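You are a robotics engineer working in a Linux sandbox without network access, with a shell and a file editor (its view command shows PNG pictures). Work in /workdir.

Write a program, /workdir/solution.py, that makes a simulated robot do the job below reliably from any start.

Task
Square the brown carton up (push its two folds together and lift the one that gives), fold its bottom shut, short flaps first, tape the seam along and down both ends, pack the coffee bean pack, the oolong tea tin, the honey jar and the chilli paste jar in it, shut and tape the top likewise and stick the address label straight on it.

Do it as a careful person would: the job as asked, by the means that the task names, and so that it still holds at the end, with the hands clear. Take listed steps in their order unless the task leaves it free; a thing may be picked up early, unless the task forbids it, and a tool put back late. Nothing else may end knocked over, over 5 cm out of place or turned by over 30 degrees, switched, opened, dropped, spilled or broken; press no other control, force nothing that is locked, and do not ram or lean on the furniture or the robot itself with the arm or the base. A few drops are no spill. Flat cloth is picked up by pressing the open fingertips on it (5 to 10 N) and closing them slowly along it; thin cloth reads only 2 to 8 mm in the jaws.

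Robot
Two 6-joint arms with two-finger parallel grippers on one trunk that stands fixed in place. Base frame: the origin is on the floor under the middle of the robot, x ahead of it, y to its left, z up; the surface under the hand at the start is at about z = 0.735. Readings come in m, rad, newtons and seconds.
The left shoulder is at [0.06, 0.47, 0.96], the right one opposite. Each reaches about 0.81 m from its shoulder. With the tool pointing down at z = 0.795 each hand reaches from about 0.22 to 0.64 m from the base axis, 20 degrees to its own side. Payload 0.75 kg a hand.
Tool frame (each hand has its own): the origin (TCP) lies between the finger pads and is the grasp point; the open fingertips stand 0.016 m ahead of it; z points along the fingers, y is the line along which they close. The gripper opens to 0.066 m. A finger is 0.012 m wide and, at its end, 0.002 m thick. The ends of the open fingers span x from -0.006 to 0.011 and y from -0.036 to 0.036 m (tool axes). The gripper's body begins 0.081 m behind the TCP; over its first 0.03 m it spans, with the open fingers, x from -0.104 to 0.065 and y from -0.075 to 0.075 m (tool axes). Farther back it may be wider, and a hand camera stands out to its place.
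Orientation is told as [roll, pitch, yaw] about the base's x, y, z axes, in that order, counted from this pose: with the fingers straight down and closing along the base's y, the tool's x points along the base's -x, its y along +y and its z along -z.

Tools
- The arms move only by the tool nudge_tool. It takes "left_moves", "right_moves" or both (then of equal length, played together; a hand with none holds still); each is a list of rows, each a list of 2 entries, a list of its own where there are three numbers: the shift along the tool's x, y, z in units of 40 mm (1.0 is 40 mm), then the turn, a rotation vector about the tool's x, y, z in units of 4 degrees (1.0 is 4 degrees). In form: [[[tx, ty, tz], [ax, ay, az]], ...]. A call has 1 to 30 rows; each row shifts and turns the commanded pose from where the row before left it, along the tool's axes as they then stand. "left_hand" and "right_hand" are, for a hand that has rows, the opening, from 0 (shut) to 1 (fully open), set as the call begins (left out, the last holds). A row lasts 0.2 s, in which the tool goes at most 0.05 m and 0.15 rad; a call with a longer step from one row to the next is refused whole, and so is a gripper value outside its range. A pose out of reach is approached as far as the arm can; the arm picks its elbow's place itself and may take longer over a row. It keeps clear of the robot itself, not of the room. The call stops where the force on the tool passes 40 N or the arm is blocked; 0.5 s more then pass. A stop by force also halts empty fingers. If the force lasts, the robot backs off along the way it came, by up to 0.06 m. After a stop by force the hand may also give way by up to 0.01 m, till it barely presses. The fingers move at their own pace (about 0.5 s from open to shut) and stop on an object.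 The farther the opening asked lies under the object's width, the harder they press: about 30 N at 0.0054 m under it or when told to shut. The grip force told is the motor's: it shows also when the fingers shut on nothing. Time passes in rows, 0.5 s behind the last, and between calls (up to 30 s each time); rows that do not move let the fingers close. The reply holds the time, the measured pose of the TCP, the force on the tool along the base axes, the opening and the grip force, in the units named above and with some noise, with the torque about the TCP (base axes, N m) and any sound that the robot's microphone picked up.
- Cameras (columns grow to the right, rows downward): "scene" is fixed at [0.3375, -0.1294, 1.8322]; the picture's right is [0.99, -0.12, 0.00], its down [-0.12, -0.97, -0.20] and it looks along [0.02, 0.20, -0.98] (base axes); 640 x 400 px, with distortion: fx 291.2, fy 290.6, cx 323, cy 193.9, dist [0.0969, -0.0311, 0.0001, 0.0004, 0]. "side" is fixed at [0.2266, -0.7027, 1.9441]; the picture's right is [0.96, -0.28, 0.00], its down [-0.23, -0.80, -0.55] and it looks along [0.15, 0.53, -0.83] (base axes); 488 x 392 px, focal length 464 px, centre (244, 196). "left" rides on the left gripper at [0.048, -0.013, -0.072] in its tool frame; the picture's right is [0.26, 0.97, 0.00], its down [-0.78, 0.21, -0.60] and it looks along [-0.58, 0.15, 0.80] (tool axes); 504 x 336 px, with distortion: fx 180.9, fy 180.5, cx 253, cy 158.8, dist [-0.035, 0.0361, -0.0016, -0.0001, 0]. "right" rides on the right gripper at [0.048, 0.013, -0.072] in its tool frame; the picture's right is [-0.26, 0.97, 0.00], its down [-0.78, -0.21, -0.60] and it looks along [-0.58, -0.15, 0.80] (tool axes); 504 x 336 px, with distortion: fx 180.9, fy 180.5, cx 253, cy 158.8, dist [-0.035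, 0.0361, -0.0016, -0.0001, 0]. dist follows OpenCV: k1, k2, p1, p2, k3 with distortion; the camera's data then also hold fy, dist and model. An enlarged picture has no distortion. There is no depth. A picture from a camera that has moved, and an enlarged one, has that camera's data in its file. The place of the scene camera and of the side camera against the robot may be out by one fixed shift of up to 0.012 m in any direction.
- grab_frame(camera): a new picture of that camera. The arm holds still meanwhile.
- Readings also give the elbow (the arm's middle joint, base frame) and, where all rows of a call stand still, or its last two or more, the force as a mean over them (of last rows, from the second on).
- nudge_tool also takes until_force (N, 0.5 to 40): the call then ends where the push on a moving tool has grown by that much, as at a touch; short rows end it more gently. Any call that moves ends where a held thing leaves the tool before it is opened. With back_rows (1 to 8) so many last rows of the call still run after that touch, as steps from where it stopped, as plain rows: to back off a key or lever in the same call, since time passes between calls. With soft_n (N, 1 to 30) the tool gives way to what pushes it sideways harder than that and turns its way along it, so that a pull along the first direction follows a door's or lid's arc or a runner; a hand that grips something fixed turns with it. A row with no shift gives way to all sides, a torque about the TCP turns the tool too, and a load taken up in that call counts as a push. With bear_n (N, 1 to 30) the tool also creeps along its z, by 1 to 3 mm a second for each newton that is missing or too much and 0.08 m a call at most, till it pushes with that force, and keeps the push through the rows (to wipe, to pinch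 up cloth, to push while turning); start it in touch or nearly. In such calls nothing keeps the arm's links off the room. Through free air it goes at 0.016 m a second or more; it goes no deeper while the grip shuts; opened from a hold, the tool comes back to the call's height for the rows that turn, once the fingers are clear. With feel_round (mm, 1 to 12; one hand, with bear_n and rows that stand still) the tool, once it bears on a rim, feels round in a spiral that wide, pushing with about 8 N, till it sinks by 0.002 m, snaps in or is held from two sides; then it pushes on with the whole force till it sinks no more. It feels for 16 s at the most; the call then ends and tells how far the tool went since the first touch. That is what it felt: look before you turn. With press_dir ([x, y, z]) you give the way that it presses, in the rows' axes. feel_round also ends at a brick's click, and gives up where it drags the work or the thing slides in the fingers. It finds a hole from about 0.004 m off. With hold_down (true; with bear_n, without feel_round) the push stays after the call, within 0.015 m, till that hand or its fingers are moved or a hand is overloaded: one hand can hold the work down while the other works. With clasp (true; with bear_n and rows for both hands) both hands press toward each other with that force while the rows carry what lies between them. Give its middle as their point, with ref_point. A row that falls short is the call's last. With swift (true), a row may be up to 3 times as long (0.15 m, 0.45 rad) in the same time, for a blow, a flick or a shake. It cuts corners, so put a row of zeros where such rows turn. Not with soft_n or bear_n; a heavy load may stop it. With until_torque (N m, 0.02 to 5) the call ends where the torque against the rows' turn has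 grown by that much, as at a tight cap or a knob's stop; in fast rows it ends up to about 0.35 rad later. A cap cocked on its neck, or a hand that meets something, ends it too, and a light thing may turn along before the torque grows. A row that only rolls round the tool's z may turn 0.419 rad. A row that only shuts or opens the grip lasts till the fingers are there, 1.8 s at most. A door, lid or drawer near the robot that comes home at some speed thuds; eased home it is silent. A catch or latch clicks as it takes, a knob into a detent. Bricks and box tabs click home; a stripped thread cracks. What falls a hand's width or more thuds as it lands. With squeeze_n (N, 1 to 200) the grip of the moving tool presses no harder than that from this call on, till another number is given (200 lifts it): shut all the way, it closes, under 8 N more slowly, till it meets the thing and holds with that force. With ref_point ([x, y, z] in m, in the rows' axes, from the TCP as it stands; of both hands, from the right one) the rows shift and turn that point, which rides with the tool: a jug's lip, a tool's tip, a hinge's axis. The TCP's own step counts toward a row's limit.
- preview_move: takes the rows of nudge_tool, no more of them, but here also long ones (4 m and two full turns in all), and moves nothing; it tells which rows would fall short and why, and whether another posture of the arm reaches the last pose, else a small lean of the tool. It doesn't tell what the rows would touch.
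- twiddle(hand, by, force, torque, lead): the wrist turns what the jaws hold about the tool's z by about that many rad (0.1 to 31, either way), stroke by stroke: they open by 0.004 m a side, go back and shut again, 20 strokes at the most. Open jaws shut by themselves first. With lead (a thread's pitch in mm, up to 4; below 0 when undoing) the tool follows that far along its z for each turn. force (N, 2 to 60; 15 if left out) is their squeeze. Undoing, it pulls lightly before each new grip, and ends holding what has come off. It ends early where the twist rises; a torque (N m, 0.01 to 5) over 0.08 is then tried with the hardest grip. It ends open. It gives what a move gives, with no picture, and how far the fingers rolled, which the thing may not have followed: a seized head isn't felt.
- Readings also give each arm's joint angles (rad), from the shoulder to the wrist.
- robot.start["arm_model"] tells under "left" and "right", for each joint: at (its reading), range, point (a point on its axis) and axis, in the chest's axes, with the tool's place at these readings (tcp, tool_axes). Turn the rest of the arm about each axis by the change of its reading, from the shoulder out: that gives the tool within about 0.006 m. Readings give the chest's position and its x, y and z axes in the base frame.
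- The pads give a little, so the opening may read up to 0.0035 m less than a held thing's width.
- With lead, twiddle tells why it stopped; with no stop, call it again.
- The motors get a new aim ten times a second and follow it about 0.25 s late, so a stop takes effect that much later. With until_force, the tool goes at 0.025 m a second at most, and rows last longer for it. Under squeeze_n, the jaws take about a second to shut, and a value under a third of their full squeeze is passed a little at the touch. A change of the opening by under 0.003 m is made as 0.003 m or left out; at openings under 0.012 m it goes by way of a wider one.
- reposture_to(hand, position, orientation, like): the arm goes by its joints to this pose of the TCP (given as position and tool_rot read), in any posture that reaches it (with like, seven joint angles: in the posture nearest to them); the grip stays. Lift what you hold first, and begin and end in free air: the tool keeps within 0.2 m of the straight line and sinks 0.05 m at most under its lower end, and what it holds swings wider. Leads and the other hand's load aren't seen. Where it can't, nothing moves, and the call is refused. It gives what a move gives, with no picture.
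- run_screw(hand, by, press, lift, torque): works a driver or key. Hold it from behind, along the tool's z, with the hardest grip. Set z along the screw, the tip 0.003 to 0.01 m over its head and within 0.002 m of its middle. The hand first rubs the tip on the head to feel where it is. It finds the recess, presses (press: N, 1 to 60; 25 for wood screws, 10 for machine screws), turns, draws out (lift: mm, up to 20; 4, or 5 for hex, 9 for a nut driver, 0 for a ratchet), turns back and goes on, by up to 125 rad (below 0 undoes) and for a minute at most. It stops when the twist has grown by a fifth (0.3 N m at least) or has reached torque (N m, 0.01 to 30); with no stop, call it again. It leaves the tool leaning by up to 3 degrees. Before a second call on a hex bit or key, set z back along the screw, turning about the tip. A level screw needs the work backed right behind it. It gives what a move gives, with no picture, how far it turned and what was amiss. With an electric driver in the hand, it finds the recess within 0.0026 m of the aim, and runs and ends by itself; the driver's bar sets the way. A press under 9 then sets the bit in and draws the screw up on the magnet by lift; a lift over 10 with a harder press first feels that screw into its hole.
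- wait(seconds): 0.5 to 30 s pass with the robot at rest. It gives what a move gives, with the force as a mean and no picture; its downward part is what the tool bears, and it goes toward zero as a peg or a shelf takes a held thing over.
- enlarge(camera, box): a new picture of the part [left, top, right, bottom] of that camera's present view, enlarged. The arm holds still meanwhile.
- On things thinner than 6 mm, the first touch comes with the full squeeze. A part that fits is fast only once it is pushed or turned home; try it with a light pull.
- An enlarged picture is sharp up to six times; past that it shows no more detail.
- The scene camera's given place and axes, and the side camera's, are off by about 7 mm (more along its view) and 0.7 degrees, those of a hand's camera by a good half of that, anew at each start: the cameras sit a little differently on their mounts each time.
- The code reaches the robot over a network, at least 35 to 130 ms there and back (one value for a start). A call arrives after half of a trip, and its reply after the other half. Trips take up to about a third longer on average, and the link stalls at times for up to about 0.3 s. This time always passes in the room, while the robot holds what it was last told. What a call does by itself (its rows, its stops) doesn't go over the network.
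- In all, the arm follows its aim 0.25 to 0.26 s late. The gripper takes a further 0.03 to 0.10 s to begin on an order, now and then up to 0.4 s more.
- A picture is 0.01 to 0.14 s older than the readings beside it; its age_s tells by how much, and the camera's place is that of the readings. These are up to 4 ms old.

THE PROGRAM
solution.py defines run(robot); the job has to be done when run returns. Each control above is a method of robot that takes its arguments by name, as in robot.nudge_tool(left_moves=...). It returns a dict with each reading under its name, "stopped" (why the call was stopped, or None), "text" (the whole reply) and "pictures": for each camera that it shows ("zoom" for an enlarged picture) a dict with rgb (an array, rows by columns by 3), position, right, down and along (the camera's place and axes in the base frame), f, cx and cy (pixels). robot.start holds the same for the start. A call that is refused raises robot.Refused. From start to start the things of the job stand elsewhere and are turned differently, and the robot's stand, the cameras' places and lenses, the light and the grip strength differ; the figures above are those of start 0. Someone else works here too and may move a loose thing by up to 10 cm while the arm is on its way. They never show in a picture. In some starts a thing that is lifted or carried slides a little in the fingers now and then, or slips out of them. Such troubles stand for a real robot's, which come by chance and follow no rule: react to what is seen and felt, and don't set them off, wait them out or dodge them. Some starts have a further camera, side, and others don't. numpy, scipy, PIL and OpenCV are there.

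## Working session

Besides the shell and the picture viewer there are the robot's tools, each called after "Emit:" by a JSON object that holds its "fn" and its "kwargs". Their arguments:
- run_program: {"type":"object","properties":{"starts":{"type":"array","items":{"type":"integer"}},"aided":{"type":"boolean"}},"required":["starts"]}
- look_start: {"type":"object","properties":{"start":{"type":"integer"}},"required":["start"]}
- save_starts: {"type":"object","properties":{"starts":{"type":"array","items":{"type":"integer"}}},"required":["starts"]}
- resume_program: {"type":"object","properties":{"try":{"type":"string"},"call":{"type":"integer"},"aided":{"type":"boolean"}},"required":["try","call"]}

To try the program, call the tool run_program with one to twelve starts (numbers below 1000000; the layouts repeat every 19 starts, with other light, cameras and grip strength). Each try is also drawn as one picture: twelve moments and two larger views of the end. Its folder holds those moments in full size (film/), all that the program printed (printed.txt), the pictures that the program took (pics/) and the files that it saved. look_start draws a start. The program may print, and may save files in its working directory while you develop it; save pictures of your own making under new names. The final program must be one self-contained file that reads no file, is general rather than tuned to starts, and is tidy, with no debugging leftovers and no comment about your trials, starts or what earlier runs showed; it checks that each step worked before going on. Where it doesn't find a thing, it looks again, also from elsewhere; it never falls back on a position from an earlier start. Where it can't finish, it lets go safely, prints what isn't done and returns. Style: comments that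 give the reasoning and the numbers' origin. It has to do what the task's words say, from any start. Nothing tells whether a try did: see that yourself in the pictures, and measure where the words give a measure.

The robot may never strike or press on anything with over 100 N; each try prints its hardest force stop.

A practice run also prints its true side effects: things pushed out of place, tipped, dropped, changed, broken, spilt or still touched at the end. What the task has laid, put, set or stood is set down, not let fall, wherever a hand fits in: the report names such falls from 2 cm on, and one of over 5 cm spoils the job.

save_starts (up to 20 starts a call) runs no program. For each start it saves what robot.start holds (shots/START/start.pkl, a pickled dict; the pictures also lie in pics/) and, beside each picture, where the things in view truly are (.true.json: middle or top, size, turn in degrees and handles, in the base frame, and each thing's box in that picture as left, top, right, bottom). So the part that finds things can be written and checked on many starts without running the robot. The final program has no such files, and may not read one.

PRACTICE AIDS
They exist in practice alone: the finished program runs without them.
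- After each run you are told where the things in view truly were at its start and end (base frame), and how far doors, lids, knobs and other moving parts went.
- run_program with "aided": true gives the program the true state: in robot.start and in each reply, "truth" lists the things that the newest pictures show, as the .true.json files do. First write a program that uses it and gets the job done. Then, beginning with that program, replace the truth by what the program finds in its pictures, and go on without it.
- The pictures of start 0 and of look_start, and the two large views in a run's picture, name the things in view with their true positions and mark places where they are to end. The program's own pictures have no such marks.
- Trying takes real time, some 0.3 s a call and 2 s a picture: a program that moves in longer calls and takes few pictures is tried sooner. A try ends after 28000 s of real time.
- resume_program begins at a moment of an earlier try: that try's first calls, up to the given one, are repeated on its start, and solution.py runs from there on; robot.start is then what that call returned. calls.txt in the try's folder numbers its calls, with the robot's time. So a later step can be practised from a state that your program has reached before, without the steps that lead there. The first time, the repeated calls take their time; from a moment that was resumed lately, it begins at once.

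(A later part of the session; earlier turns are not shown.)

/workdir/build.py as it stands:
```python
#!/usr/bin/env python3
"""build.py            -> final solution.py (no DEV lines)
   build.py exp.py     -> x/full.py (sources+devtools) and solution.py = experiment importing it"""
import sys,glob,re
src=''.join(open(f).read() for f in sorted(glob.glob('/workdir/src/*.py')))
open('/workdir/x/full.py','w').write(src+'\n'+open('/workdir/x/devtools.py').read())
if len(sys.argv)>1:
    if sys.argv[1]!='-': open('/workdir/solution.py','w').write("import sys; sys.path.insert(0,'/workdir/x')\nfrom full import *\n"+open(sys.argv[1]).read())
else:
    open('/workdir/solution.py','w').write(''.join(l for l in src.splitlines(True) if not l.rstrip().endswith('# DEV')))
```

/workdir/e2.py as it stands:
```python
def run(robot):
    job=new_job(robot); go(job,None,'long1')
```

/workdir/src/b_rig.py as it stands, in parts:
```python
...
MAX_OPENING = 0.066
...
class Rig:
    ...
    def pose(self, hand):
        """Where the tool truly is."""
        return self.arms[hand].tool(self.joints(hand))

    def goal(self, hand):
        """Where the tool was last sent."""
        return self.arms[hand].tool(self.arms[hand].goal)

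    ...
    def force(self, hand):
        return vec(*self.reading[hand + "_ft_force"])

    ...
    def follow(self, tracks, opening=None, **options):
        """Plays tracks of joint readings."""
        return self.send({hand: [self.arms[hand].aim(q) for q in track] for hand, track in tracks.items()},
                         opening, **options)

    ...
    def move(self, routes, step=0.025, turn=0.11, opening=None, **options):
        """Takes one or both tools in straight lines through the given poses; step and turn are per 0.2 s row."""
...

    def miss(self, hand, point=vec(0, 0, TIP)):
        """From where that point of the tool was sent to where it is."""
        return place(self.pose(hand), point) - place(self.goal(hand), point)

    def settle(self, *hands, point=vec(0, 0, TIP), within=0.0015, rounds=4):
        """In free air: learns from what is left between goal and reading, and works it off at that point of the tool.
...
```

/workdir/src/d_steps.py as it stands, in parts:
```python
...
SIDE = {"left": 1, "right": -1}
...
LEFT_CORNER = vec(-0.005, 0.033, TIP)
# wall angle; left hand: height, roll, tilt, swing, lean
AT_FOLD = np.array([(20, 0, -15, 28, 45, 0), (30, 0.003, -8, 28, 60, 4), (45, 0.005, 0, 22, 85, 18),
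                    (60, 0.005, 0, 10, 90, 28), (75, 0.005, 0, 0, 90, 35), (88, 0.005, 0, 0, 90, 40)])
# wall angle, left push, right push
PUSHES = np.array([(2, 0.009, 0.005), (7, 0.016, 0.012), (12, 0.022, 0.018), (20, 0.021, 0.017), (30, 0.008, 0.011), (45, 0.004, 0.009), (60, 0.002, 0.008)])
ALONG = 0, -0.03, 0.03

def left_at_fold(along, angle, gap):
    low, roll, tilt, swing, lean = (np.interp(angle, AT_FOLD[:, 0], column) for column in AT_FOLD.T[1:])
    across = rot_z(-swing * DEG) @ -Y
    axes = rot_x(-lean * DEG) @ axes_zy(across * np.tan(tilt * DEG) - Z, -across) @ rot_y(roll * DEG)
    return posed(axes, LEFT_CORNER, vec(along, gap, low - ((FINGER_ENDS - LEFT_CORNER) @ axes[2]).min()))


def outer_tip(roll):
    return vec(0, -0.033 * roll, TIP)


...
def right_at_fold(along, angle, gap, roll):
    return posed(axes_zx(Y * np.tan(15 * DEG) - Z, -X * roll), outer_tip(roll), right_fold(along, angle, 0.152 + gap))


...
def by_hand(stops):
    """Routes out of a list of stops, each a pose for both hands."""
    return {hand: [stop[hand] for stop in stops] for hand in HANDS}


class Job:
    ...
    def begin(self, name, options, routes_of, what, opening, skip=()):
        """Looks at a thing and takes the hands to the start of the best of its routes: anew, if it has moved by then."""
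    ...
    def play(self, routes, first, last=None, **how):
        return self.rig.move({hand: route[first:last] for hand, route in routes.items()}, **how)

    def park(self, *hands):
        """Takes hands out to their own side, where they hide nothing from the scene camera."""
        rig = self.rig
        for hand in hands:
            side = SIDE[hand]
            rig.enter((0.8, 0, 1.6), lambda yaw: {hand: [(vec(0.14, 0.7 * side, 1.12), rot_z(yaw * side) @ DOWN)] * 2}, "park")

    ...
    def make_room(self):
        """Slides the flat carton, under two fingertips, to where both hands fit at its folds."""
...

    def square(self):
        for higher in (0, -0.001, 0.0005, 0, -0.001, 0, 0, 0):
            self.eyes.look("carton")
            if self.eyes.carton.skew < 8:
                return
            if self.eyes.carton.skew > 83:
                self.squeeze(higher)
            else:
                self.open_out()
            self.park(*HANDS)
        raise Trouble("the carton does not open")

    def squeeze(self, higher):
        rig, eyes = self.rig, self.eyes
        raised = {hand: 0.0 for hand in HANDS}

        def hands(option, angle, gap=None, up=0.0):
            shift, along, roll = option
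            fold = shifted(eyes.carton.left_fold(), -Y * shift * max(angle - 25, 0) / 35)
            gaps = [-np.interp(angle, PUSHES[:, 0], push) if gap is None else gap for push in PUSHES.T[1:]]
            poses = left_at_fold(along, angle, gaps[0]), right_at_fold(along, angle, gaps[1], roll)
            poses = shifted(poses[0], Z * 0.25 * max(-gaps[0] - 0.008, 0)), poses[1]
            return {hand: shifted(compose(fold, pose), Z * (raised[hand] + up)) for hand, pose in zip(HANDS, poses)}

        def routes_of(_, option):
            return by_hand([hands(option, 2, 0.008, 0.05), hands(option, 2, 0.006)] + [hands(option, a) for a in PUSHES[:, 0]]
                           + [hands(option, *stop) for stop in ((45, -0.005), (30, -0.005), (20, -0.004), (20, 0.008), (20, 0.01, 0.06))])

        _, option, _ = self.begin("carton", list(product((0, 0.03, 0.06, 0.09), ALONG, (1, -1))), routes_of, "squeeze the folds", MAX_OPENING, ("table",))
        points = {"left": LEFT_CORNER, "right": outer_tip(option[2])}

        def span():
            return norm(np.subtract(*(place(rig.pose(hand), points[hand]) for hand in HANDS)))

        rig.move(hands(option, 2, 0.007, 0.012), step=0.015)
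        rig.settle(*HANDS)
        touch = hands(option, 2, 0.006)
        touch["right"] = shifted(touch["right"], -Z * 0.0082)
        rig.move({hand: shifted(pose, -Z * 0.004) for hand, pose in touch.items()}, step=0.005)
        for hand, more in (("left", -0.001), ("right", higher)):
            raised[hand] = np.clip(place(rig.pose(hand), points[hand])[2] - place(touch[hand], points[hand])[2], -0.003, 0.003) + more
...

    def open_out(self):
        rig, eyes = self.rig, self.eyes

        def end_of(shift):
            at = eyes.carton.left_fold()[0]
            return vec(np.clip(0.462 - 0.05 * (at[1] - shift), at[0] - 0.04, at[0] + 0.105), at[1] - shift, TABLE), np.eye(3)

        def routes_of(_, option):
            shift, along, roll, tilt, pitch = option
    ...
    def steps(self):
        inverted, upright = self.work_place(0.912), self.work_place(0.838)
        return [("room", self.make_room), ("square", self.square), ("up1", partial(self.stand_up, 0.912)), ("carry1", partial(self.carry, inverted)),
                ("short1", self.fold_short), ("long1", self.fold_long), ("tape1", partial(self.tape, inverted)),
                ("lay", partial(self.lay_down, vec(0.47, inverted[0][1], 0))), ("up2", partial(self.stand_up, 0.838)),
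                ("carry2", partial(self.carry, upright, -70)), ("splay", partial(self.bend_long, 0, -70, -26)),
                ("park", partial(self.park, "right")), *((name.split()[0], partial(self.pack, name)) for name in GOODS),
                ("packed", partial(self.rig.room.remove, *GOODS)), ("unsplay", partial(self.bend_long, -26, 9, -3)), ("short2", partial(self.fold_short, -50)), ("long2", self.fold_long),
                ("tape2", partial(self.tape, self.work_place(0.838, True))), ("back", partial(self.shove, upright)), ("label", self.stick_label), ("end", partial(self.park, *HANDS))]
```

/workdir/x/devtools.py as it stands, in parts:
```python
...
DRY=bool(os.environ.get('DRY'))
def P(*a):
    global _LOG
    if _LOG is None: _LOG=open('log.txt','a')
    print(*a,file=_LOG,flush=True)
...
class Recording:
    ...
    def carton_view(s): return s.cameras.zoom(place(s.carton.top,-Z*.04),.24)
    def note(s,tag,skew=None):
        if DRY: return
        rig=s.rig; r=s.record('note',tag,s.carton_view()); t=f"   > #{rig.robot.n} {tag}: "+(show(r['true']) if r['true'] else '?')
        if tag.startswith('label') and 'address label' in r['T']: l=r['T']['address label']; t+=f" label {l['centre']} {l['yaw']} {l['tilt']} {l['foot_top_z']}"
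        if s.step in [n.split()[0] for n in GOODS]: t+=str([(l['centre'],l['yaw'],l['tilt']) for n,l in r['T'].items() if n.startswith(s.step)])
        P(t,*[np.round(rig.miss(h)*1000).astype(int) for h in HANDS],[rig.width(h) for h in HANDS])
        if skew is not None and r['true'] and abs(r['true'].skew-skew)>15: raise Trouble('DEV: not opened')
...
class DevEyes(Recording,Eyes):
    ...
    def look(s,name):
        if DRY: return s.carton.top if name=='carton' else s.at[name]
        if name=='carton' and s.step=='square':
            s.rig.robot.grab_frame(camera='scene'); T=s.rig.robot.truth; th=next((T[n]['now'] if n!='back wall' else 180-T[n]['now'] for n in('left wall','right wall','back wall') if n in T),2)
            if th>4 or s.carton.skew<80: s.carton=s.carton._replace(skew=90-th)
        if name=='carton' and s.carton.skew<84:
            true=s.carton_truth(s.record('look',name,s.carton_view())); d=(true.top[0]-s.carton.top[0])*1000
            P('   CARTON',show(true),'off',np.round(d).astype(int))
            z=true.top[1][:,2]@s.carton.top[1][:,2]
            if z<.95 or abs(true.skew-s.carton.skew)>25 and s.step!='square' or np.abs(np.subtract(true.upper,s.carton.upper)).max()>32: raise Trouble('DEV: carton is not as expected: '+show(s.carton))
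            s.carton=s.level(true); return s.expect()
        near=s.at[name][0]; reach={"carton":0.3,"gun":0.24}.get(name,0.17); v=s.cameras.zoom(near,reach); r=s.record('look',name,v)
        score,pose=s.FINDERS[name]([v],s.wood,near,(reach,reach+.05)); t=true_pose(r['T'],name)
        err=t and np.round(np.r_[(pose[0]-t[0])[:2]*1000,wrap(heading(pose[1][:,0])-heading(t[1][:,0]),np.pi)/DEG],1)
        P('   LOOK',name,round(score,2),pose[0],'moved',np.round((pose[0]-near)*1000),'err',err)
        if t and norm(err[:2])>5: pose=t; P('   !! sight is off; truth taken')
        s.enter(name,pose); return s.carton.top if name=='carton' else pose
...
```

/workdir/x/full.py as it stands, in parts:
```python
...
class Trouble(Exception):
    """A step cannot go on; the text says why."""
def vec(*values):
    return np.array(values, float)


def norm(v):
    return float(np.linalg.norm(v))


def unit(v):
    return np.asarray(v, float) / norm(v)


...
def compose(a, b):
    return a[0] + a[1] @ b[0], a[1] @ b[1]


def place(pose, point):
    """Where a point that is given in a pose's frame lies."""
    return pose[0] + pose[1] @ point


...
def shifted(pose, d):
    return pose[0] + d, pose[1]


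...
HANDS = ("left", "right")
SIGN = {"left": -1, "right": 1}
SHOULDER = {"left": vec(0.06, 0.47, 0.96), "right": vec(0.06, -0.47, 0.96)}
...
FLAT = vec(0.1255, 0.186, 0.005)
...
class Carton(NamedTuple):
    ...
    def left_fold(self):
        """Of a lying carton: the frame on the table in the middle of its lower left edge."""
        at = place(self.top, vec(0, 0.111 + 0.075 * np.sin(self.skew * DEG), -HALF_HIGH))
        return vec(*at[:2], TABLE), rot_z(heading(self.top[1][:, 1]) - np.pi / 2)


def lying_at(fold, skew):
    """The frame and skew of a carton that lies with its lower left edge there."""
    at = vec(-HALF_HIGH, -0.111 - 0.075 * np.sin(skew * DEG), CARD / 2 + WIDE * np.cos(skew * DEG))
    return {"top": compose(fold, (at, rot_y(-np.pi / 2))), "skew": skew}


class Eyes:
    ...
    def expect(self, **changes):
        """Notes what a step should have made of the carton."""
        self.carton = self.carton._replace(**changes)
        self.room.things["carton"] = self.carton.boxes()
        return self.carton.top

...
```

```bash
cd /workdir && cat src/c1_view.py src/c3_eyes.py
```

```text
# ------------------------------------------------------------------ pictures

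class View:
    """A picture, with the true pose of its camera (axes: right, down, along)."""

    def __init__(self, picture, pose):
        self.rgb, self.pose = picture["rgb"], pose
        self.focal, self.centre = vec(picture["f"], picture.get("fy") or picture["f"]), vec(picture["cx"], picture["cy"])
        self.dist = np.zeros(5) if picture.get("dist") is None else vec(*picture["dist"])

    def pixels(self, points):
        """Where points (an array of any shape) show in the picture; far outside it for those beside the camera."""
        local = (points - self.pose[0]) @ self.pose[1]
        ahead = local[..., 2:] > 0.45 * np.linalg.norm(local, axis=-1, keepdims=True)
        xy = local[..., :2] / np.where(ahead, local[..., 2:], 1)
        if self.dist.any():
            k1, k2, p1, p2, k3 = self.dist
            r2 = (xy * xy).sum(-1, keepdims=True)
            xy = xy * (1 + r2 * (k1 + r2 * (k2 + r2 * k3)) + 2 * xy @ [[p2], [p1]]) + r2 * [p2, p1]
        return np.where(ahead, xy * self.focal + self.centre, -999)

    def shows(self, pixels):
        return ((pixels > 1) & (pixels < vec(*self.rgb.shape[1::-1]) - 2)).all(-1)

    def lifted(self, points, z):
        """The points at height z that this camera sees in line with the given ones."""
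        rays = points - self.pose[0]
        return self.pose[0] + rays * (z - self.pose[0][2]) / rays[..., 2:]

    def cover(self, solids):
        """The mask of the pixels that convex solids (each an array of its corners) take up."""
        return hulls(self.rgb.shape[:2], [self.pixels(solid) for solid in solids])


class Plan:
    """A level plane as one or more pictures show it, at 1 mm a pixel. Rows run along x, columns along y."""

    def __init__(self, views, centre, half):
        x, y = (np.arange(-round(h * 1000), round(h * 1000) + 1) / 1000 for h in half)
        self.grid = centre + np.stack(np.broadcast_arrays(x[:, None], y[None, :], 0.0), axis=-1)
        self.rgb, self.shown = np.zeros(self.grid.shape, np.uint8), np.zeros(self.grid.shape[:2], bool)
        for view in views:
            at = view.pixels(self.grid).astype(np.float32)
            has = view.shows(at)
            self.rgb[has] = cv2.remap(view.rgb, at[..., 0], at[..., 1], cv2.INTER_LINEAR)[has]
            self.shown |= has
        self.eye = views[0]

    def pixels(self, points):
        return (self.eye.lifted(points, self.grid[0, 0, 2]) - self.grid[0, 0])[..., 1::-1] * 1000

    def places(self, pixels):
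        return self.grid[0, 0] + np.c_[pixels[:, 1], pixels[:, 0], 0 * pixels[:, 0]] / 1000

    def cover(self, solids):
        return hulls(self.shown.shape, [self.pixels(solid) for solid in solids])

    def find(self, evidence, pattern, reach, yaws=(0,)):
        """(score, pose) where the evidence fits best to a pattern: weights as a function of the thing's own (u, v)."""
        x, y = np.mgrid[-reach:reach + 1, -reach:reach + 1] / 1000
        best = -np.inf, None
        for yaw in np.array(yaws) * DEG:
            kernel = pattern(x * np.cos(yaw) + y * np.sin(yaw), y * np.cos(yaw) - x * np.sin(yaw)).astype(np.float32)
            score = cv2.filter2D(np.float32(evidence * self.shown), -1, kernel, borderType=cv2.BORDER_CONSTANT)
            if score.max() > best[0]:
                best = float(score.max()), (self.grid[np.unravel_index(score.argmax(), score.shape)], rot_z(yaw))
        return best


def camera_pose(picture):
    axes = np.c_[picture["right"], picture["down"], picture["along"]]
    return vec(*picture["position"]), Rotation.from_matrix(axes).as_matrix()


def hulls(shape, outlines):
    mask = np.zeros(shape, np.uint8)
    for outline in outlines:
        cv2.fillConvexPoly(mask, cv2.convexHull(np.int32(np.round(outline * 16))), 1, shift=4)
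    return mask


def blur(image, sigma):
    return cv2.GaussianBlur(np.float32(image), (0, 0), sigma)


def grown(mask, by):
    """A mask grown by that many pixels, or shrunk if the number is negative."""
    change = cv2.dilate if by > 0 else cv2.erode
    return change(np.uint8(mask), np.ones((2 * abs(by) + 1,) * 2, np.uint8)) > 0


def ramp(values, low, high):
    """-1 up to `low`, +1 from `high` on."""
    return np.clip((values - low) / (high - low) * 2 - 1, -1, 1)


def tints(rgb, sigma=0.8):
    """Light, warmth (red over green) and yellowness (green over blue), as logs: shade changes only the first."""
    log = np.log(blur(rgb, sigma) + 8)
    return log[..., 1], log[..., 0] - log[..., 1], log[..., 1] - log[..., 2]


def against(inside, outside):
    """Weights that give the mean over one region less the mean over another."""
    return inside / inside.sum() - outside / outside.sum()


def disc_pattern(radius, rim=0.008):
    return lambda u, v: against(np.hypot(u, v) < radius, np.abs(np.hypot(u, v) - radius - rim / 2) < rim / 2)


def box_pattern(half_u, half_v, rim=0.012):
    def pattern(u, v):
        out = np.maximum(np.abs(u) - half_u, np.abs(v) - half_v)
        return against(out < 0, np.abs(out - rim / 2) < rim / 2)
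    return pattern


def sampled(image, pixels):
    at = np.float32(pixels).reshape(1, -1, 2)
    return cv2.remap(image, at[..., 0], at[..., 1], cv2.INTER_LINEAR, borderMode=cv2.BORDER_REPLICATE)[0]


def search(score, spread, rounds=12, count=60):
    """The numbers, round zero within about `spread`, that score highest (cross-entropy method), and their score."""
    draws = np.random.default_rng(0)
    mean, root = np.zeros(len(spread)), np.diag(spread)
    best = score(mean), mean
    for _ in range(rounds):
        tried = np.r_[[mean], mean + draws.standard_normal((count, len(spread))) @ root.T]
        scores = np.array([score(numbers) for numbers in tried])
        elite = tried[np.argsort(-scores)[:count // 5]]
        best = max(best, (scores.max(), elite[0]), key=lambda pair: pair[0])
        moved = elite - mean
        root = np.linalg.cholesky(0.75 * moved.T @ moved / len(elite) + 0.15 * root @ root.T)
        mean = elite.mean(0)
    return best[1], float(best[0])


def total(evidence, mask):
    return cv2.mean(evidence, mask)[0] * cv2.countNonZero(mask)


# -------------------------------------------------------------------- things

LONG, WIDE, HALF_HIGH, CARD, FLAP = 0.1118, 0.0768, 0.051, 0.0035, 0.076
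FLAT = vec(0.1255, 0.186, 0.005)
ROLLER, ROLLER_RADIUS = vec(0.1055, -0.0612, 0), 0.012
GUN_HALF = 0.029
HUB = circle(Z * GUN_HALF, 0.0365)
HANDLE = block(vec(-0.125, -0.026, 0), vec(0.065, 0.0095, 0.019))
LABEL, LABEL_HEIGHT = vec(0.057, 0.038, 0), 0.81
TRAY = vec(0.093, 0.093, 0.007)
TRAY_FLOOR = TABLE + 0.005
GOODS = {"coffee bean pack": (0.052, 0.036, 0.078, -0.088), "chilli paste jar": (0.052, 0.052, 0.05, -0.041),
         "honey jar": (0.048, 0.048, 0.062, 0.012), "oolong tea tin": (0.05, 0.05, 0.072, 0.073)}


class Colours:
    """Evidence (-1 to 1) for each material in a picture. The tints count from the table's wood, which takes out the
    camera's colour cast; the card is 0.10 less warm than the wood, white and grey 0.27 less warm and 0.3 less yellow."""

    def __init__(self, rgb, wood):
        self.light, self.warm, self.yellow = (tint - own for tint, own in zip(tints(rgb), wood))
        self.clipped = rgb[..., 0] > 250
        self.grey = np.minimum(ramp(-self.warm, 0.1, 0.2), ramp(-self.yellow, 0.1, 0.22))
        self.red = ramp(self.warm - self.yellow, 0.2, 0.6)
        self.white = np.minimum(self.grey, ramp(blur(rgb.min(-1), 0.8) / min(np.exp(wood[0] + 0.5), 255), 0.6, 0.9))
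        self.black = np.minimum(self.grey, ramp(-self.light, 0.3, 0.7))
        card = np.minimum(ramp(-self.warm, 0.01, 0.09), ramp(-np.abs(self.yellow), -0.16, -0.08))
        self.card = np.float32(np.where((self.grey > 0) | self.clipped & (card > -0.5), 0, card))


def wood_tints(plan):
    light, warm, yellow = (tint[plan.shown] for tint in tints(plan.rgb))
    brown = (np.abs(warm - 0.28) < 0.17) & (np.abs(yellow - 0.3) < 0.15)
    return np.median(light[brown]), np.percentile(warm[brown], 65), np.median(yellow[brown])


def outline_step(plan, outline, outward, width=0.0015):
    """A score for shifts and turns of an outline: the mean step in colour across it."""
    log = np.log(blur(plan.rgb, 0.8) + 8)

    def score(pose):
        outer, inner = (sampled(log, plan.pixels(placed(pose, outline + outward * side))) for side in (width, -width))
        return np.sqrt(np.linalg.norm(outer - inner, axis=1)).mean()
    return score


def find_flat(views, wood, near, reach):
    plan = Plan(views, vec(*near[:2], TABLE + FLAT[2]), reach)
    card = Colours(plan.rgb, wood).card
    _, pose = plan.find(card, box_pattern(*FLAT[:2], 0.02), 245, range(-42, 43, 6))
    solid = block(0, FLAT)
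    change, score = search(lambda c: total(card, plan.cover([placed(nudged(pose, c), solid)])), (0.006, 0.006, 0.05))
    known = total(np.abs(card), plan.cover([placed(nudged(pose, change), solid)]))
    return score / max(known, 8000), nudged(pose, change)


def find_gun(views, wood, near, reach):
    plan = Plan(views, vec(*near[:2], TABLE + 2 * GUN_HALF), reach)
    seen = Colours(plan.rgb, wood)
    _, (at, _) = plan.find(seen.red, disc_pattern(0.037, 0.014), 52)
    roller = np.r_[circle(ROLLER + Z * GUN_HALF, ROLLER_RADIUS), circle(ROLLER - Z * GUN_HALF, ROLLER_RADIUS)]

    def score(pose):
        return total(seen.red, plan.cover([placed(pose, HUB), placed(pose, HANDLE)])) + total(seen.black, plan.cover([placed(pose, roller)]))

    pose = max(((at - Z * GUN_HALF, rot_z(yaw * DEG)) for yaw in range(-180, 180, 4)), key=score)
    change, best = search(lambda c: score(nudged(pose, c)), (0.002, 0.002, 0.04), 8, 40)
    return best / 7500, nudged(pose, change)


def find_label(views, wood, near, reach, height=LABEL_HEIGHT):
    plan = Plan(views, vec(*near[:2], height), reach)
    white = cv2.morphologyEx(Colours(plan.rgb, wood).white, cv2.MORPH_CLOSE, np.ones((9, 9), np.uint8))
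    score, pose = plan.find(white, box_pattern(*LABEL[:2]), 85, range(-90, 90, 10))
    change, _ = search(lambda c: total(white, plan.cover([placed(nudged(pose, c), block(0, LABEL))])), (0.002, 0.002, 0.08), 8, 40)
    return score / 2, nudged(pose, change)


def find_good(views, wood, near, reach, name):
    width, length, height = GOODS[name][:3]
    plan = Plan(views, vec(*near[:2], TRAY_FLOOR + height), reach)
    seen = Colours(plan.rgb, wood)
    if width == length:
        rough = blur(np.abs(seen.light - blur(seen.light, 2)), 1)
        # The metal lid is pale or brown by what it mirrors, but keeps yellowness - 0.6 warmth between 0.24 and 0.3.
        gold = np.min([ramp(-np.abs(seen.yellow - 0.6 * seen.warm - 0.29), -0.17, -0.08),
                       ramp(-np.abs(seen.warm - 0.04), -0.3, -0.2), ramp(-rough, -0.06, -0.03)], axis=0)
        lid = {"chilli paste jar": seen.red, "honey jar": seen.black, "oolong tea tin": gold}[name]
        score, pose = plan.find(lid, disc_pattern(width / 2), 36)
        ring = circle(0, 1, 72)
        step = outline_step(plan, ring * width / 2, ring)
        inside = np.r_[ring * (width / 2 - 0.006), ring[::2] * width / 4]
        pose = max((nudged(pose, (x / 1000, y / 1000, 0)) for x, y in product(range(-15, 16), repeat=2)),
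                   key=lambda p: step(p) - 3 * sampled(rough, plan.pixels(placed(p, inside))).mean())
    else:
        ink = cv2.morphologyEx(seen.light, cv2.MORPH_BLACKHAT, np.ones((7, 7), np.uint8))
        plain = np.minimum(ramp(-ink, -0.2, 0), ramp(-np.abs(seen.warm) - 0.4 * np.abs(seen.yellow - 0.1), -0.25, -0.1))

        def word(u, v):
            line = (np.abs(u) < 0.0215) & (np.abs(v) < 0.0045)
            return 1.6 * against((np.abs(u) < 0.023) & (np.abs(np.abs(v) - 0.0105) < 0.005), line) + 0.6 * line / line.sum()

        score, pose = plan.find(plain, word, 32, range(0, 180, 3))
    return score / 2, shifted(pose, -Z * height)


def find_tray(views, wood, near, goods):
    plan = Plan(views, vec(*near[:2], TABLE + 2 * TRAY[2]), (0.25, 0.25))
    seen = Colours(plan.rgb, wood)
    wicker = ramp(blur(np.abs(seen.light - blur(seen.light, 2)), 2), 0.01, 0.06) * (seen.grey < 0) * (1 - plan.cover(goods))
    return shifted(plan.find(wicker, box_pattern(*TRAY[:2]), 150, range(0, 90, 3))[1], -Z * TRAY[2])


def find_leaflet(table, wood):
    """The foot of the leaflet that leans behind the things: the longest near edge of the largest white patch."""
    seen = Colours(table.rgb, wood)
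    white = grown(seen.grey > 0, 3) & (seen.light > -0.45) & (table.grid[..., 0] > 0.56)
    patches = cv2.findContours(np.uint8(white), cv2.RETR_EXTERNAL, cv2.CHAIN_APPROX_SIMPLE)[0]
    patch = max(patches, key=cv2.contourArea, default=None)
    if patch is None or cv2.contourArea(patch) < 8000:
        return None
    corners = np.array([table.grid[row, col] for col, row in cv2.approxPolyDP(cv2.convexHull(patch), 6, True)[:, 0]])
    a, b = max(zip(corners, np.roll(corners, 1, 0)), key=lambda edge: abs(edge[0][1] - edge[1][1]) - 3 * (edge[0][0] + edge[1][0]) / 2)
    return (a + b) / 2, rot_z(wrap(heading(b - a) - np.pi / 2, np.pi))


def find_corner(table, wood):
    """The table's near left corner, where the wood begins beside the darker, redder floor."""
    seen = Colours(table.rgb, wood)
    top = (np.abs(seen.yellow) < 0.12) & (np.abs(seen.warm) < 0.15) & (seen.light > -0.6) & table.shown
    row = np.argmax(top[:, np.abs(table.grid[0, :, 1] - 0.1) < 0.4].mean(1) > 0.5)
    return table.grid[row, np.nonzero(top[row + 10:row + 280].mean(0) > 0.2)[0].max(initial=0)]
```

```bash
cd /workdir && cat src/c2_cameras.py; ls runs | tail -32; du -sh runs; df -h /workdir | tail -1
```

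```text
# ------------------------------------------------------------------- cameras

def features(plan, usable):
    """SIFT features of a plan: their pixels and descriptors.

    A band pass on the log of the brightness takes out exposure, shadows and the cameras' different sharpness."""
    level = np.log(plan.rgb[..., :2].mean(-1) + 10)
    band = np.uint8(128 + 127 * np.tanh((blur(level, 1.2) - blur(level, 6)) * 8))
    keys, descriptors = cv2.SIFT_create(contrastThreshold=0.02).detectAndCompute(band, np.uint8(usable))
    return np.array([(*key.pt, key.size) for key in keys]).reshape(-1, 3), descriptors


class Cameras:
    """Takes pictures, and finds the errors of the cameras' given places and of the arms' readings."""

    # Twelve postures that pin the joints' offsets down best (least expected error at the fingertips) among those that
    # keep the hand 5 cm over the things and clear of the leaflet, with its camera on the table's top.
    POSTURES = np.array([
        (-0.1, 0.3, 1.8, 0.5, 1.5, -1.1), (0.7, 0.8, 0.7, -0.1, 1.7, -2.3), (1.2, 0.1, 2.3, -1.2, 1.3, 0.0),
        (0.6, 0.1, 2.1, 0.8, 0.5, 0.1), (0.4, 0.0, 2.2, 2.3, -0.7, -0.3), (1.0, 0.8, 1.1, 2.2, -1.5, 2.7),
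        (0.8, 0.3, 2.1, 1.8, -1.4, 1.4), (0.0, -0.1, 2.4, -2.0, -0.6, -0.5), (0.8, 0.9, 0.8, -2.3, -0.9, -1.0),
        (0.9, 0.8, 1.1, -1.9, -0.5, -1.0), (0.5, 0.6, 1.2, 0.1, 1.6, 2.7), (-0.1, 0.5, 1.6, 0.5, 1.8, 0.6)])

    def __init__(self, rig):
        self.rig = rig
        pictures = rig.robot.start["pictures"]
        self.given = View(pictures["scene"], camera_pose(pictures["scene"]))
        self.scene_error = np.zeros(6)      # shift and turn of the scene camera, in base axes
        self.mount_error = {hand: np.zeros(6) for hand in HANDS}
        self.mount = {hand: compose(invert(forward(hand, rig.joints(hand))), camera_pose(pictures[hand])) for hand in HANDS}

    def scene_pose(self, given):
        return given[0] + self.scene_error[:3], rot(self.scene_error[3:]) @ given[1]

    def hand_pose(self, hand, q):
        return compose(compose(self.rig.arms[hand].tool(q), self.mount[hand]), as_pose(self.mount_error[hand]))

    def zoom(self, centre, radius):
        """An enlarged picture of the scene camera that shows this much round a point; None if that is out of view."""
        size = vec(*self.given.rgb.shape[1::-1])
        middle = self.given.pixels(centre)
        half = np.minimum(radius * self.given.focal[0] / norm(centre - self.given.pose[0]) / size[1], 0.5) * size
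        if not self.given.shows(np.clip(size / 2, middle - half[1] / 2, middle + half[1] / 2)):
            return None
        middle = np.clip(middle, half, size - half)
        box = [int(round(v)) for v in (*(middle - half), *(middle + half))]
        picture = self.rig.robot.enlarge(camera="scene", box=box)["pictures"]["zoom"]
        return View(picture, self.scene_pose(camera_pose(picture)))

    def from_hand(self, hand):
        """A hand camera's picture, and the joint readings at which it was taken."""
        self.rig.reading = self.rig.robot.wait(seconds=0.5)        # the soft arm rings for that long after a move
        picture = self.rig.robot.grab_frame(camera=hand)["pictures"][hand]
        q = self.rig.joints(hand)
        read = postures(hand, compose(camera_pose(picture), invert(self.mount[hand])))
        q = next((p for p in read if np.abs(p - q).max() < 2 * DEG), q)
        return View(picture, self.hand_pose(hand, q)), q

    def survey(self):
        """Enlarged pictures that cover the table, at about 1 mm a pixel."""
        views = [self.zoom(vec(x, y, TABLE), 0.19) for x in (0.36, 0.63) for y in (-0.42, -0.15, 0.12, 0.39, 0.66)]
        return [view for view in views if view]

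    @staticmethod
    def matches(view, spots, descriptors, reach):
        """Which of the scene camera's spots a hand's picture shows within the angle `reach` of where it should:
        (directions from the hand's camera in its own axes, the spots); None if too few agree."""
        plan = Plan([view], vec(*np.clip(view.pose[0][:2], (0.4, -0.3), (0.55, 0.5)), TABLE), (0.36, 0.5))
        near = np.linalg.norm(plan.grid - view.pose[0], axis=-1) < 3.5 * (view.pose[0][2] - TABLE)      # over 16 degrees
        at, own = features(plan, grown(plan.shown & near, -7))
        if len(at) < 12:
            return None
        rays, wanted = (directions((points - view.pose[0]) @ view.pose[1]) for points in (plan.places(at), spots))
        found = cv2.BFMatcher().knnMatch(own, descriptors, 2, np.uint8(rays @ wanted.T > np.cos(reach)))
        pairs = np.array([(m[0].queryIdx, m[0].trainIdx) for m in found if len(m) == 2 and m[0].distance < 0.8 * m[1].distance])
        if len(pairs) < 12:
            return None
        rays, spots = rays[pairs[:, 0]], spots[pairs[:, 1]]
        agree = cv2.solvePnPRansac(spots, rays[:, :2] / rays[:, 2:], np.eye(3), None, iterationsCount=1000,
                                   reprojectionError=0.01, flags=cv2.SOLVEPNP_AP3P)[3]
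        if agree is None or len(agree) < 12:
            return None
        agree = agree.ravel()[np.linspace(0, len(agree) - 1, min(len(agree), 60)).astype(int)]
        return rays[agree], pairs[agree, 1]

    def corrected(self, spots):
        """Where spots of known height truly are that the scene camera's given pose puts at these places."""
        scene = self.scene_pose(self.given.pose)[0]
        lines = (spots - self.given.pose[0]) @ rot(self.scene_error[3:]).T
        return scene + lines * (spots[:, 2:] - scene[2]) / lines[:, 2:]

    def fit(self, sights, units):
        """Sets all errors so that the hands' cameras and the scene camera agree on the spots.

        Each sight is (hand, joint readings, the joints' last ways, rays, spots). The unknowns are counted in units of
        their spread: the task's figures for cameras and joints, 4 mm for a shoulder's place, 0.1 degrees of backlash.
        Returns them and the median angle that is left between the cameras."""
        spread = np.r_[[0.01] * 3, [0.012] * 3, np.tile(np.repeat([0.06, 0.004, 0.007, 0.004, 0.002], [6, 3, 3, 3, 6]), 2)]

        def misfit(units):
            errors = units * spread
            self.scene_error, backlash, out = errors[:6], {}, []
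            for hand, own in zip(HANDS, errors[6:].reshape(2, -1)):
                arm = self.rig.arms[hand]
                arm.offset, self.mount_error[hand], arm.base, backlash[hand] = np.split(own, [6, 12, 15])
            for hand, q, way, rays, spots in sights:
                at, axes = self.hand_pose(hand, q + backlash[hand] * way)
                out.append(directions((self.corrected(spots) - at) @ axes) - rays)
            return np.concatenate(out)

        for loss in ("soft_l1", "cauchy"):
            units = least_squares(lambda units: np.r_[misfit(units).ravel() * 200, units / 2], units, loss=loss, max_nfev=15).x
        return units, float(np.median(np.linalg.norm(misfit(units), axis=1)))

    def calibrate(self, table, heights, looks):
        """Matches the hands' pictures (hand, view, joint readings, ways) to the plan of the table where `heights` has
        a number: first within the 14 degrees that the errors may make, then within 2 of what the first round gave."""
        at, descriptors = features(table, np.isfinite(heights))
        spots = table.eye.lifted(table.places(at), heights[np.int32(at[:, 1] + 0.5), np.int32(at[:, 0] + 0.5), None])
        units = np.zeros(48)
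        for reach in (14 * DEG, 2 * DEG):
            sights = []
            for hand, view, q, way in looks:
                view.pose = self.hand_pose(hand, q)
                found = self.matches(view, self.corrected(spots), descriptors, reach)
                sights += [(hand, q, way, found[0], spots[found[1]])] if found else []
            units, left = self.fit(sights, units)
            P('   CAL', len(spots), [len(s[3]) for s in sights], sum(s[0] == 'left' for s in sights), round(left * 181, 2), np.round(self.scene_error[:3] * 1e3), np.round(self.scene_error[3:] / DEG, 2))  # DEV
        return sights, left
090_start13
090_start15
090_start16
090_start3
090_start5
090_start7
091_start0
091_start1
091_start10
091_start13
091_start15
091_start16
091_start18
091_start2
091_start3
091_start6
091_start8
091_start9
092_start0
092_start1
092_start15
092_start16
093_start0
093_start10
093_start13
093_start16
093_start6
093_start9
094_start13
094_start3
094_start6
094_start9
2.4G	runs
/dev/vda        252G  4.3G   77G   6% /
```

```bash
cd /workdir && C=220 ./S 094 square 16 3 6 9 13; cat x/k16.py
```

```text
== 3
STEP square
 FLAT 367.7 [-0. -0.8] [[3.6, 0.9, 4.1], [0.8, -9.1, -1.4]]
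#43 t=67.6 l [0.315 0.096 0.77 ] e[5 11 1] r[0.9 1. 2. ] F[-2. 3.5 6. ] w0.0653 0.2 q[0.75 0.55 1.96 0.98 0.58 -0.75]
#43 t=67.6 r [0.355 -0.19 0.808] e[6 -28 -28] r[-1.8 0.8 -0.5] F[0.4 -0.8 1. ] w0.0659 1.1 q[0.59 0.43 2.03 0.4 0.6 0.27]
 !! ['square', 'squeeze', 'play'] ['stopped in row 8 (left hand): the force on the tool passed its limit at 40 N (the readings are from after the stop); the commanded pose is now the measured one']
 SPAN 367.6 [[0., 0., 0.], [0., 0., 0.]] [[-2. , 3.5, 6. ], [0.4, -0.8, 1. ]]
 > #44 20: [0.33 -0.065 0.75 ] yaw 3.9 tilt 90 skew 88 [0 0 0] [0 0 0] [0.0653, 0.0659]
 FLAT 367.8 [0.2 -1.9] [[0.7, 2.4, 3.5], [2.7, -7.4, -0.5]]
#66 t=106.4 l [0.317 0.093 0.77 ] e[3 12 1] r[0.9 1. 1.8] F[-2.5 4.7 9.1] w0.0651 0.1 q[0.75 0.55 1.95 0.97 0.58 -0.74]
#66 t=106.4 r [0.357 -0.194 0.807] e[8 -27 -27] r[-2.1 0.4 -0.1] F[2. -1.2 0.4] w0.0659 0.9 q[0.58 0.43 2.02 0.39 0.61 0.27]
 !! ['square', 'squeeze', 'play'] ['stopped in row 8 (left hand): the force on the tool passed its limit at 40 N (the readings are from after the stop); the commanded pose is now the measured one']
 SPAN 367.7 [[0., 0., 0.], [0., 0., 0.]] [[-2.5, 4.7, 9.1], [2. , -1.2, 0.4]]
 > #67 20: [0.332 -0.068 0.75 ] yaw 4.0 tilt 90 skew 88 [0 0 0] [0 0 0] [0.0651, 0.0659]
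 FLAT 367.9 [-0.3 -0.2] [[-1.3, 3.6, 1.1], [1.1, -6.3, -1.6]]
 SPAN 363.4 [[1.9, 13.9, -1.9], [7.2, -21.1, -4. ]] [[-5.7, 22.1, 10.9], [0.8, -20.9, 1.8]]
 > #88 20: [0.335 -0.065 0.761] yaw 3.4 tilt 91 skew 73 [3 13 -2] [8 -21 -5] [0.0659, 0.0661]
== 6
STEP square
 CHOICE squeeze the folds 0.98 (0, -0.03, 1)
 FLAT 362.4 [-1.9 -1.3] [[2.3, 4.5, 1.3], [2.1, -0.1, 3.8]]
 SPAN 326.6 [[2.8, -0. , 1.5], [-0.9, 1.2, 0.1]] [[1. , 0.6, -2. ], [-0.4, -0.5, -2.6]]
 > #69 20: [0.345 0.107 0.741] yaw 12.7 tilt 91 skew 88 [3 0 1] [-1 1 0] [0.0659, 0.0659]
 CHOICE squeeze the folds -0.18 (0, -0.03, 1)
 FLAT 364.6 [-1.4 -2.8] [[0.7, 5.7, 1. ], [3. , -0.7, 5.1]]
 SPAN 328.6 [[0.9, 1.5, 0.9], [-0.2, 1.1, 0.2]] [[1.1, -0.3, 0.1], [-0.9, -0.8, -2.3]]
 > #93 20: [0.351 0.089 0.741] yaw 14.8 tilt 91 skew 88 [1 1 1] [0 1 0] [0.0659, 0.0659]
 CHOICE squeeze the folds -0.4 None
WHY squeeze the folds -0.85 (0, -0.03, 1) | right slack 0.39 @3/21 gun -10@2 b7
TROUBLE square there is no room or reach to squeeze the folds
 > #102 trouble: ? [5 -2 -3] [3 2 -5] [0.0659, 0.0659]
== 9
STEP square
 CHOICE squeeze the folds 0.92 (0, -0.03, 1)
 FLAT 367.0 [-0.1 -1.1] [[1.7, 2.4, 3.7], [3.3, -6.6, 0.4]]
 SPAN 366.1 [[6.5, 13.3, 1. ], [10.7, -25. , -4.4]] [[-3.6, 14.9, 9.9], [-0.7, -16.8, -1.2]]
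 > #50 20: [0.428 -0.041 0.76 ] yaw 3.8 tilt 90 skew 88 [7 12 1] [11 -25 -5] [0.0659, 0.0659]
 CHOICE squeeze the folds 0.93 (0, -0.03, 1)
 FLAT 367.5 [-0.1 -2.3] [[1.5, 4.4, 1. ], [1.5, -5.2, -1.3]]
 SPAN 366.1 [[6.2, 15. , -2.1], [8.6, -23.2, -4.5]] [[0. , 13.1, 9.2], [-0.4, -16. , -1.4]]
 > #70 20: [0.43 -0.039 0.761] yaw 3.4 tilt 90 skew 88 [7 14 -2] [9 -23 -6] [0.0659, 0.0659]
 CHOICE squeeze the folds 0.83 (0, -0.03, 1)
 FLAT 367.1 [-0.2 -0.8] [[1.3, 3.1, 1.3], [2.8, -5.9, 0.5]]
 SPAN 362.8 [[6. , 13.6, -1.8], [8.3, -21. , -2.9]] [[0.8, 11.3, 8. ], [-0.3, -14.5, -0.1]]
 > #88 20: [0.431 -0.038 0.761] yaw 3.1 tilt 90 skew 74 [7 13 -2] [9 -21 -4] [0.0659, 0.0659]
 > #90 60: [0.426 0.001 0.803] yaw 3.6 tilt 90 skew 32 [0 4 -2] [5 -7 0] [0.0656, 0.0659]
 !! sight is off; truth taken
 !! sight is off; truth taken
== 13
STEP square
 FLAT 360.6 [-0.3 -1.9] [[3. , 3.3, 1.3], [2.5, 0.7, 4.7]]
 SPAN 360.6 [[3. , 3.3, 1.3], [2.5, 0.7, 4.7]] [[-2.3, 5.4, 2.7], [-4. , -8.3, 8.5]]
 > #32 20: [0.325 0.164 0.743] yaw -3.1 tilt 90 skew 88 [3 3 1] [3 1 5] [0.066, 0.066]
 FLAT 366.3 [-0.4 -2.8] [[5.4, 3.2, 1.4], [3.5, -5. , 0.8]]
 SPAN 363.3 [[8.3, 15.6, -1.5], [8. , -20.7, -11.9]] [[0.6, 18. , 1.5], [-2.9, -18.9, -0.8]]
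 > #52 20: [0.331 0.16 0.757] yaw -2.7 tilt 90 skew 76 [9 14 -2] [8 -20 -14] [0.066, 0.0661]
 > #54 60: [0.329 0.198 0.804] yaw -2.2 tilt 90 skew 31 [1 4 -2] [6 -5 2] [0.066, 0.066]
 !! sight is off; truth taken
 !! sight is off; truth taken
 !! MOVED carton [0.025 0.008]
 CARTON [0.325 0.165 0.764] yaw -3.4 tilt 90 skew 71 off [0 4 25]
 FLAT 362.8 [-0.6 -1.4] [[5.1, 1.8, 1.9], [2. , -2.9, -2.3]]
 SPAN 355.2 [[9. , 14.9, -1.4], [10.6, -11.8, 0.8]] [[3.2, 16.9, 0.1], [-2.4, -16. , 2.8]]
 > #81 20: [0.333 0.164 0.769] yaw -2.3 tilt 91 skew 67 [10 13 -2] [10 -12 0] [0.066, 0.0661]
 > #83 60: [0.329 0.199 0.811] yaw -3.6 tilt 89 skew 34 [2 2 0] [2 -4 -2] [0.066, 0.066]
import sys; sys.path.insert(0,'x')
from full import *
def jac(h,q):
    p,R=forward(h,q); J=np.zeros((6,6))
    for j in range(6):
        d=np.zeros(6); d[j]=1e-5; p2,R2=forward(h,q+d); J[:3,j]=(p2-p)/1e-5; J[3:,j]=rotvec(R2@R.T)/1e-5
    return J
for run in sys.argv[1:]:
    D=[]
    with open(f'runs/{run}/moves.pkl','rb') as f:
        while True:
            try: D.append(pickle.load(f))
            except EOFError: break
    for hand in HANDS:
        A=[];T=[];W=[]
        for h,cmd,q,goal,way,F,Tq,load in D:
            if h!=hand: continue
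            qc=min(postures(h,cmd),key=lambda p:np.abs(p-q).sum(),default=None)
            if qc is None or abs(q[4])<.25: continue
            A.append(q-qc); T.append(jac(h,q).T@np.r_[F,Tq]); W.append(q-goal)
        A,T,W=map(np.array,(A,T,W)); out=''
        for j in range(6):
            c=np.polyfit(A[:,j],T[:,j],1); c2=np.polyfit(W[:,j],T[:,j],1)
            out+=f' | {c[0]:.0f} {c[1]:.2f} r{np.std(np.polyval(c,A[:,j])-T[:,j]):.2f} s{T[:,j].std():.2f}'
        print(run,hand[0],len(A),out)
```

```bash
cd /workdir && cp -r src x/src_094 && python3 - <<'E'
import re
s=open('src/d_steps.py').read()
a=s.index('    def square(self):'); b=s.index('    def open_out(self):')
new='''    def square(self):
        for higher in (0, -0.001, 0.0007, 0, -0.001, 0, 0, 0):
            self.eyes.look("carton")
            if self.eyes.carton.skew < 8:
                return
            if self.eyes.carton.skew > 83:
                self.make_room()
                self.squeeze(higher)
            else:
                self.open_out()
            self.park(*HANDS)
        raise Trouble("the carton does not open")

    def squeeze(self, higher):
        rig, eyes = self.rig, self.eyes
        raised = {hand: 0.0 for hand in HANDS}

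        def hands(option, angle, gap, up=0.0):
            shift, along, roll = option
            fold = shifted(eyes.carton.left_fold(), -Y * shift * max(angle - 25, 0) / 35)
            poses = left_at_fold(along, angle, gap), right_at_fold(along, angle, min(gap, -0.008) if angle > 40 else gap, roll)
            return {hand: shifted(compose(fold, pose), Z * (raised[hand] + up)) for hand, pose in zip(HANDS, poses)}

        def routes_of(_, option):
            stops = ((2, 0.008, 0.05), (2, 0.006), (2, -0.007), (20, -0.012), (30, -0.009), (45, -0.004), (60, -0.002),
                     (45, -0.005), (30, -0.005), (20, -0.004), (20, 0.008), (20, 0.01, 0.06))
            return by_hand([hands(option, *stop) for stop in stops])

        _, option, _ = self.begin("carton", list(product((0, 0.03, 0.06, 0.09), ALONG, (1, -1))), routes_of, "squeeze the folds", MAX_OPENING, ("table",))
        points = {"left": LEFT_CORNER, "right": outer_tip(option[2])}

        def span():
            return norm(np.subtract(*(place(rig.pose(hand), points[hand]) for hand in HANDS)))

        def told():  # DEV
            return round(span() * 1000, 1), *[np.round(rig.miss(hand, points[hand]) * 1000, 1) for hand in HANDS], *[np.round(rig.force(hand)) for hand in HANDS]  # DEV

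        rig.move(hands(option, 2, 0.007, 0.012), step=0.015)
        rig.settle(*HANDS)
        touch = hands(option, 2, 0.006)
        touch["right"] = shifted(touch["right"], -Z * 0.0078)
        rig.move({hand: shifted(pose, -Z * 0.004) for hand, pose in touch.items()}, step=0.005)
        for hand, more in (("left", 0.0005), ("right", higher)):
            raised[hand] = np.clip(place(rig.pose(hand), points[hand])[2] - place(touch[hand], points[hand])[2], -0.003, 0.003) + more
        rig.move(hands(option, 2, 0.003), step=0.005)
        for hand in HANDS:
            rig.settle(hand, point=points[hand], within=vec(0.002, 0.0015, 0.0006), rounds=8)
        P('   SET', np.round([raised[hand] * 1000 for hand in HANDS], 1), *told())  # DEV
        rig.swivel({hand: -eyes.carton.top[1][:, 1] * side * 0.01 for hand, side in SIDE.items()})
        flat = span()
        P('   FLAT', *told())  # DEV
        push, opened = 0.007, False
        while not opened and flat > 0.361 and push < 0.04 and abs(rig.force("right")[1]) < 27:
            push += 0.005
            raised["left"] += 0.001 + np.clip((rig.force("left")[2] - 6) / 3000, -0.002, 0.005)
            if not all(rig.move(hands(option, angle, -push), step=0.008) for angle in (8, 20)):
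                break
            P('   PUSH', round(push * 1000), round(raised["left"] * 1000, 1), *told())  # DEV
            opened = flat - span() > 0.002 + 0.0001 * (abs(rig.force("right")[1]) - 5)
            if DRY: opened, flat = True, span() + 0.005  # DEV
        self.eyes.note("20")  # DEV
        raised["left"] = 0.0
        if opened and flat - span() < 0.02:
            routes = routes_of(None, option)
            self.play(routes, 3, 7, step=0.006)
            self.eyes.note("60")  # DEV
            self.play(routes, 7, step=0.008)
            eyes.expect(**lying_at(eyes.carton.left_fold(), 72))
        else:
            rig.move(by_hand([hands(option, *stop) for stop in ((12, -0.008), (1, -0.005), (2, 0.006), (2, 0.008, 0.05))]), step=0.006)

'''
s=s[:a]+new+s[b:]
s=s.replace('(20, 0, -15, 28, 45, 0)','(20, 0, -12, 28, 45, 0)')
s=re.sub(r'# wall angle, left push, right push\nPUSHES = .*\n','',s)
s=s.replace('return [("room", self.make_room), ("square"','return [("square"')
open('src/d_steps.py','w').write(s)
s=open('src/b_rig.py').read()
s=s.replace('''    def miss(self, hand''','''    def swivel(self, shifts):
        """Makes small level shifts with the first joint alone: the tools slide sideways too, but keep their height."""
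        tracks = {}
        for hand, shift in shifts.items():
            per_radian = SIGN[hand] * np.cross(Z, self.goal(hand)[0] - SHOULDER[hand]) @ unit(shift)
            tracks[hand] = [self.arms[hand].goal + np.eye(6)[0] * t * norm(shift) / per_radian for t in (0.25, 0.5, 0.75, 1)]
        return self.follow(tracks)

    def miss(self, hand''')
open('src/b_rig.py','w').write(s)
s=open('x/devtools.py').read()
old=s[s.index("        if name=='carton' and s.step=='square':"):s.index("        if name=='carton' and s.carton.skew<84:")]
s=s.replace(old,'''        if name=='carton' and s.step=='square':
            s.carton_view(); T=dict(s.rig.robot.truth)
            if not any(n in T for n in('left wall','right wall','back wall')): s.rig.robot.grab_frame(camera='scene'); T=s.rig.robot.truth
            th=next((T[n]['now'] if n!='back wall' else 180-T[n]['now'] for n in('left wall','right wall','back wall') if n in T),90-s.carton.skew)
            s.carton=s.carton._replace(skew=90-th if th>5 else 88)
''')
open('x/devtools.py','w').write(s)
E
./build.py e2.py && ./dry 3 6 9 13 15 16
```

```text
TROUBLE square the carton does not open
layout 3 sim 253 s cpu 1 s 
TROUBLE square the carton does not open
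layout 6 sim 253 s cpu 2 s slide the flat carton 0.8
TROUBLE square the carton does not open
layout 9 sim 261 s cpu 1 s 
TROUBLE square the carton does not open
layout 13 sim 230 s cpu 1 s 
TROUBLE square the carton does not open
layout 15 sim 256 s cpu 1 s 
TROUBLE square the carton does not open
layout 16 sim 254 s cpu 1 s 
```

```bash
cd /workdir && python3 - <<'E'
s=open('src/d_steps.py').read()
s=s.replace('''        push, opened = 0.007, False
''','''        if DRY: flat = 0.37  # DEV
        push, opened = 0.007, False
''')
open('src/d_steps.py','w').write(s)
E
./build.py e2.py && ./dry 0 1 2 3 6 8 9 10 13 15 16 18
```

```text
layout 1 sim 201 s cpu 1 s 
layout 0 sim 199 s cpu 1 s 
layout 3 sim 232 s cpu 3 s open the carton out 0.71; stand the carton up 0.6; take the far flap 0.8
layout 2 sim 227 s cpu 3 s squeeze the folds 0.95; open the carton out 0.84; take the far flap 0.8
layout 6 sim 225 s cpu 3 s slide the flat carton 0.8; open the carton out 0.9
layout 8 sim 232 s cpu 3 s squeeze the folds 0.92; open the carton out 0.92
layout 10 sim 199 s cpu 1 s 
layout 9 sim 225 s cpu 2 s 
layout 13 sim 205 s cpu 1 s fold the near flap 0.67
layout 15 sim 226 s cpu 2 s 
layout 16 sim 226 s cpu 2 s 
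layout 18 sim 224 s cpu 2 s 
```

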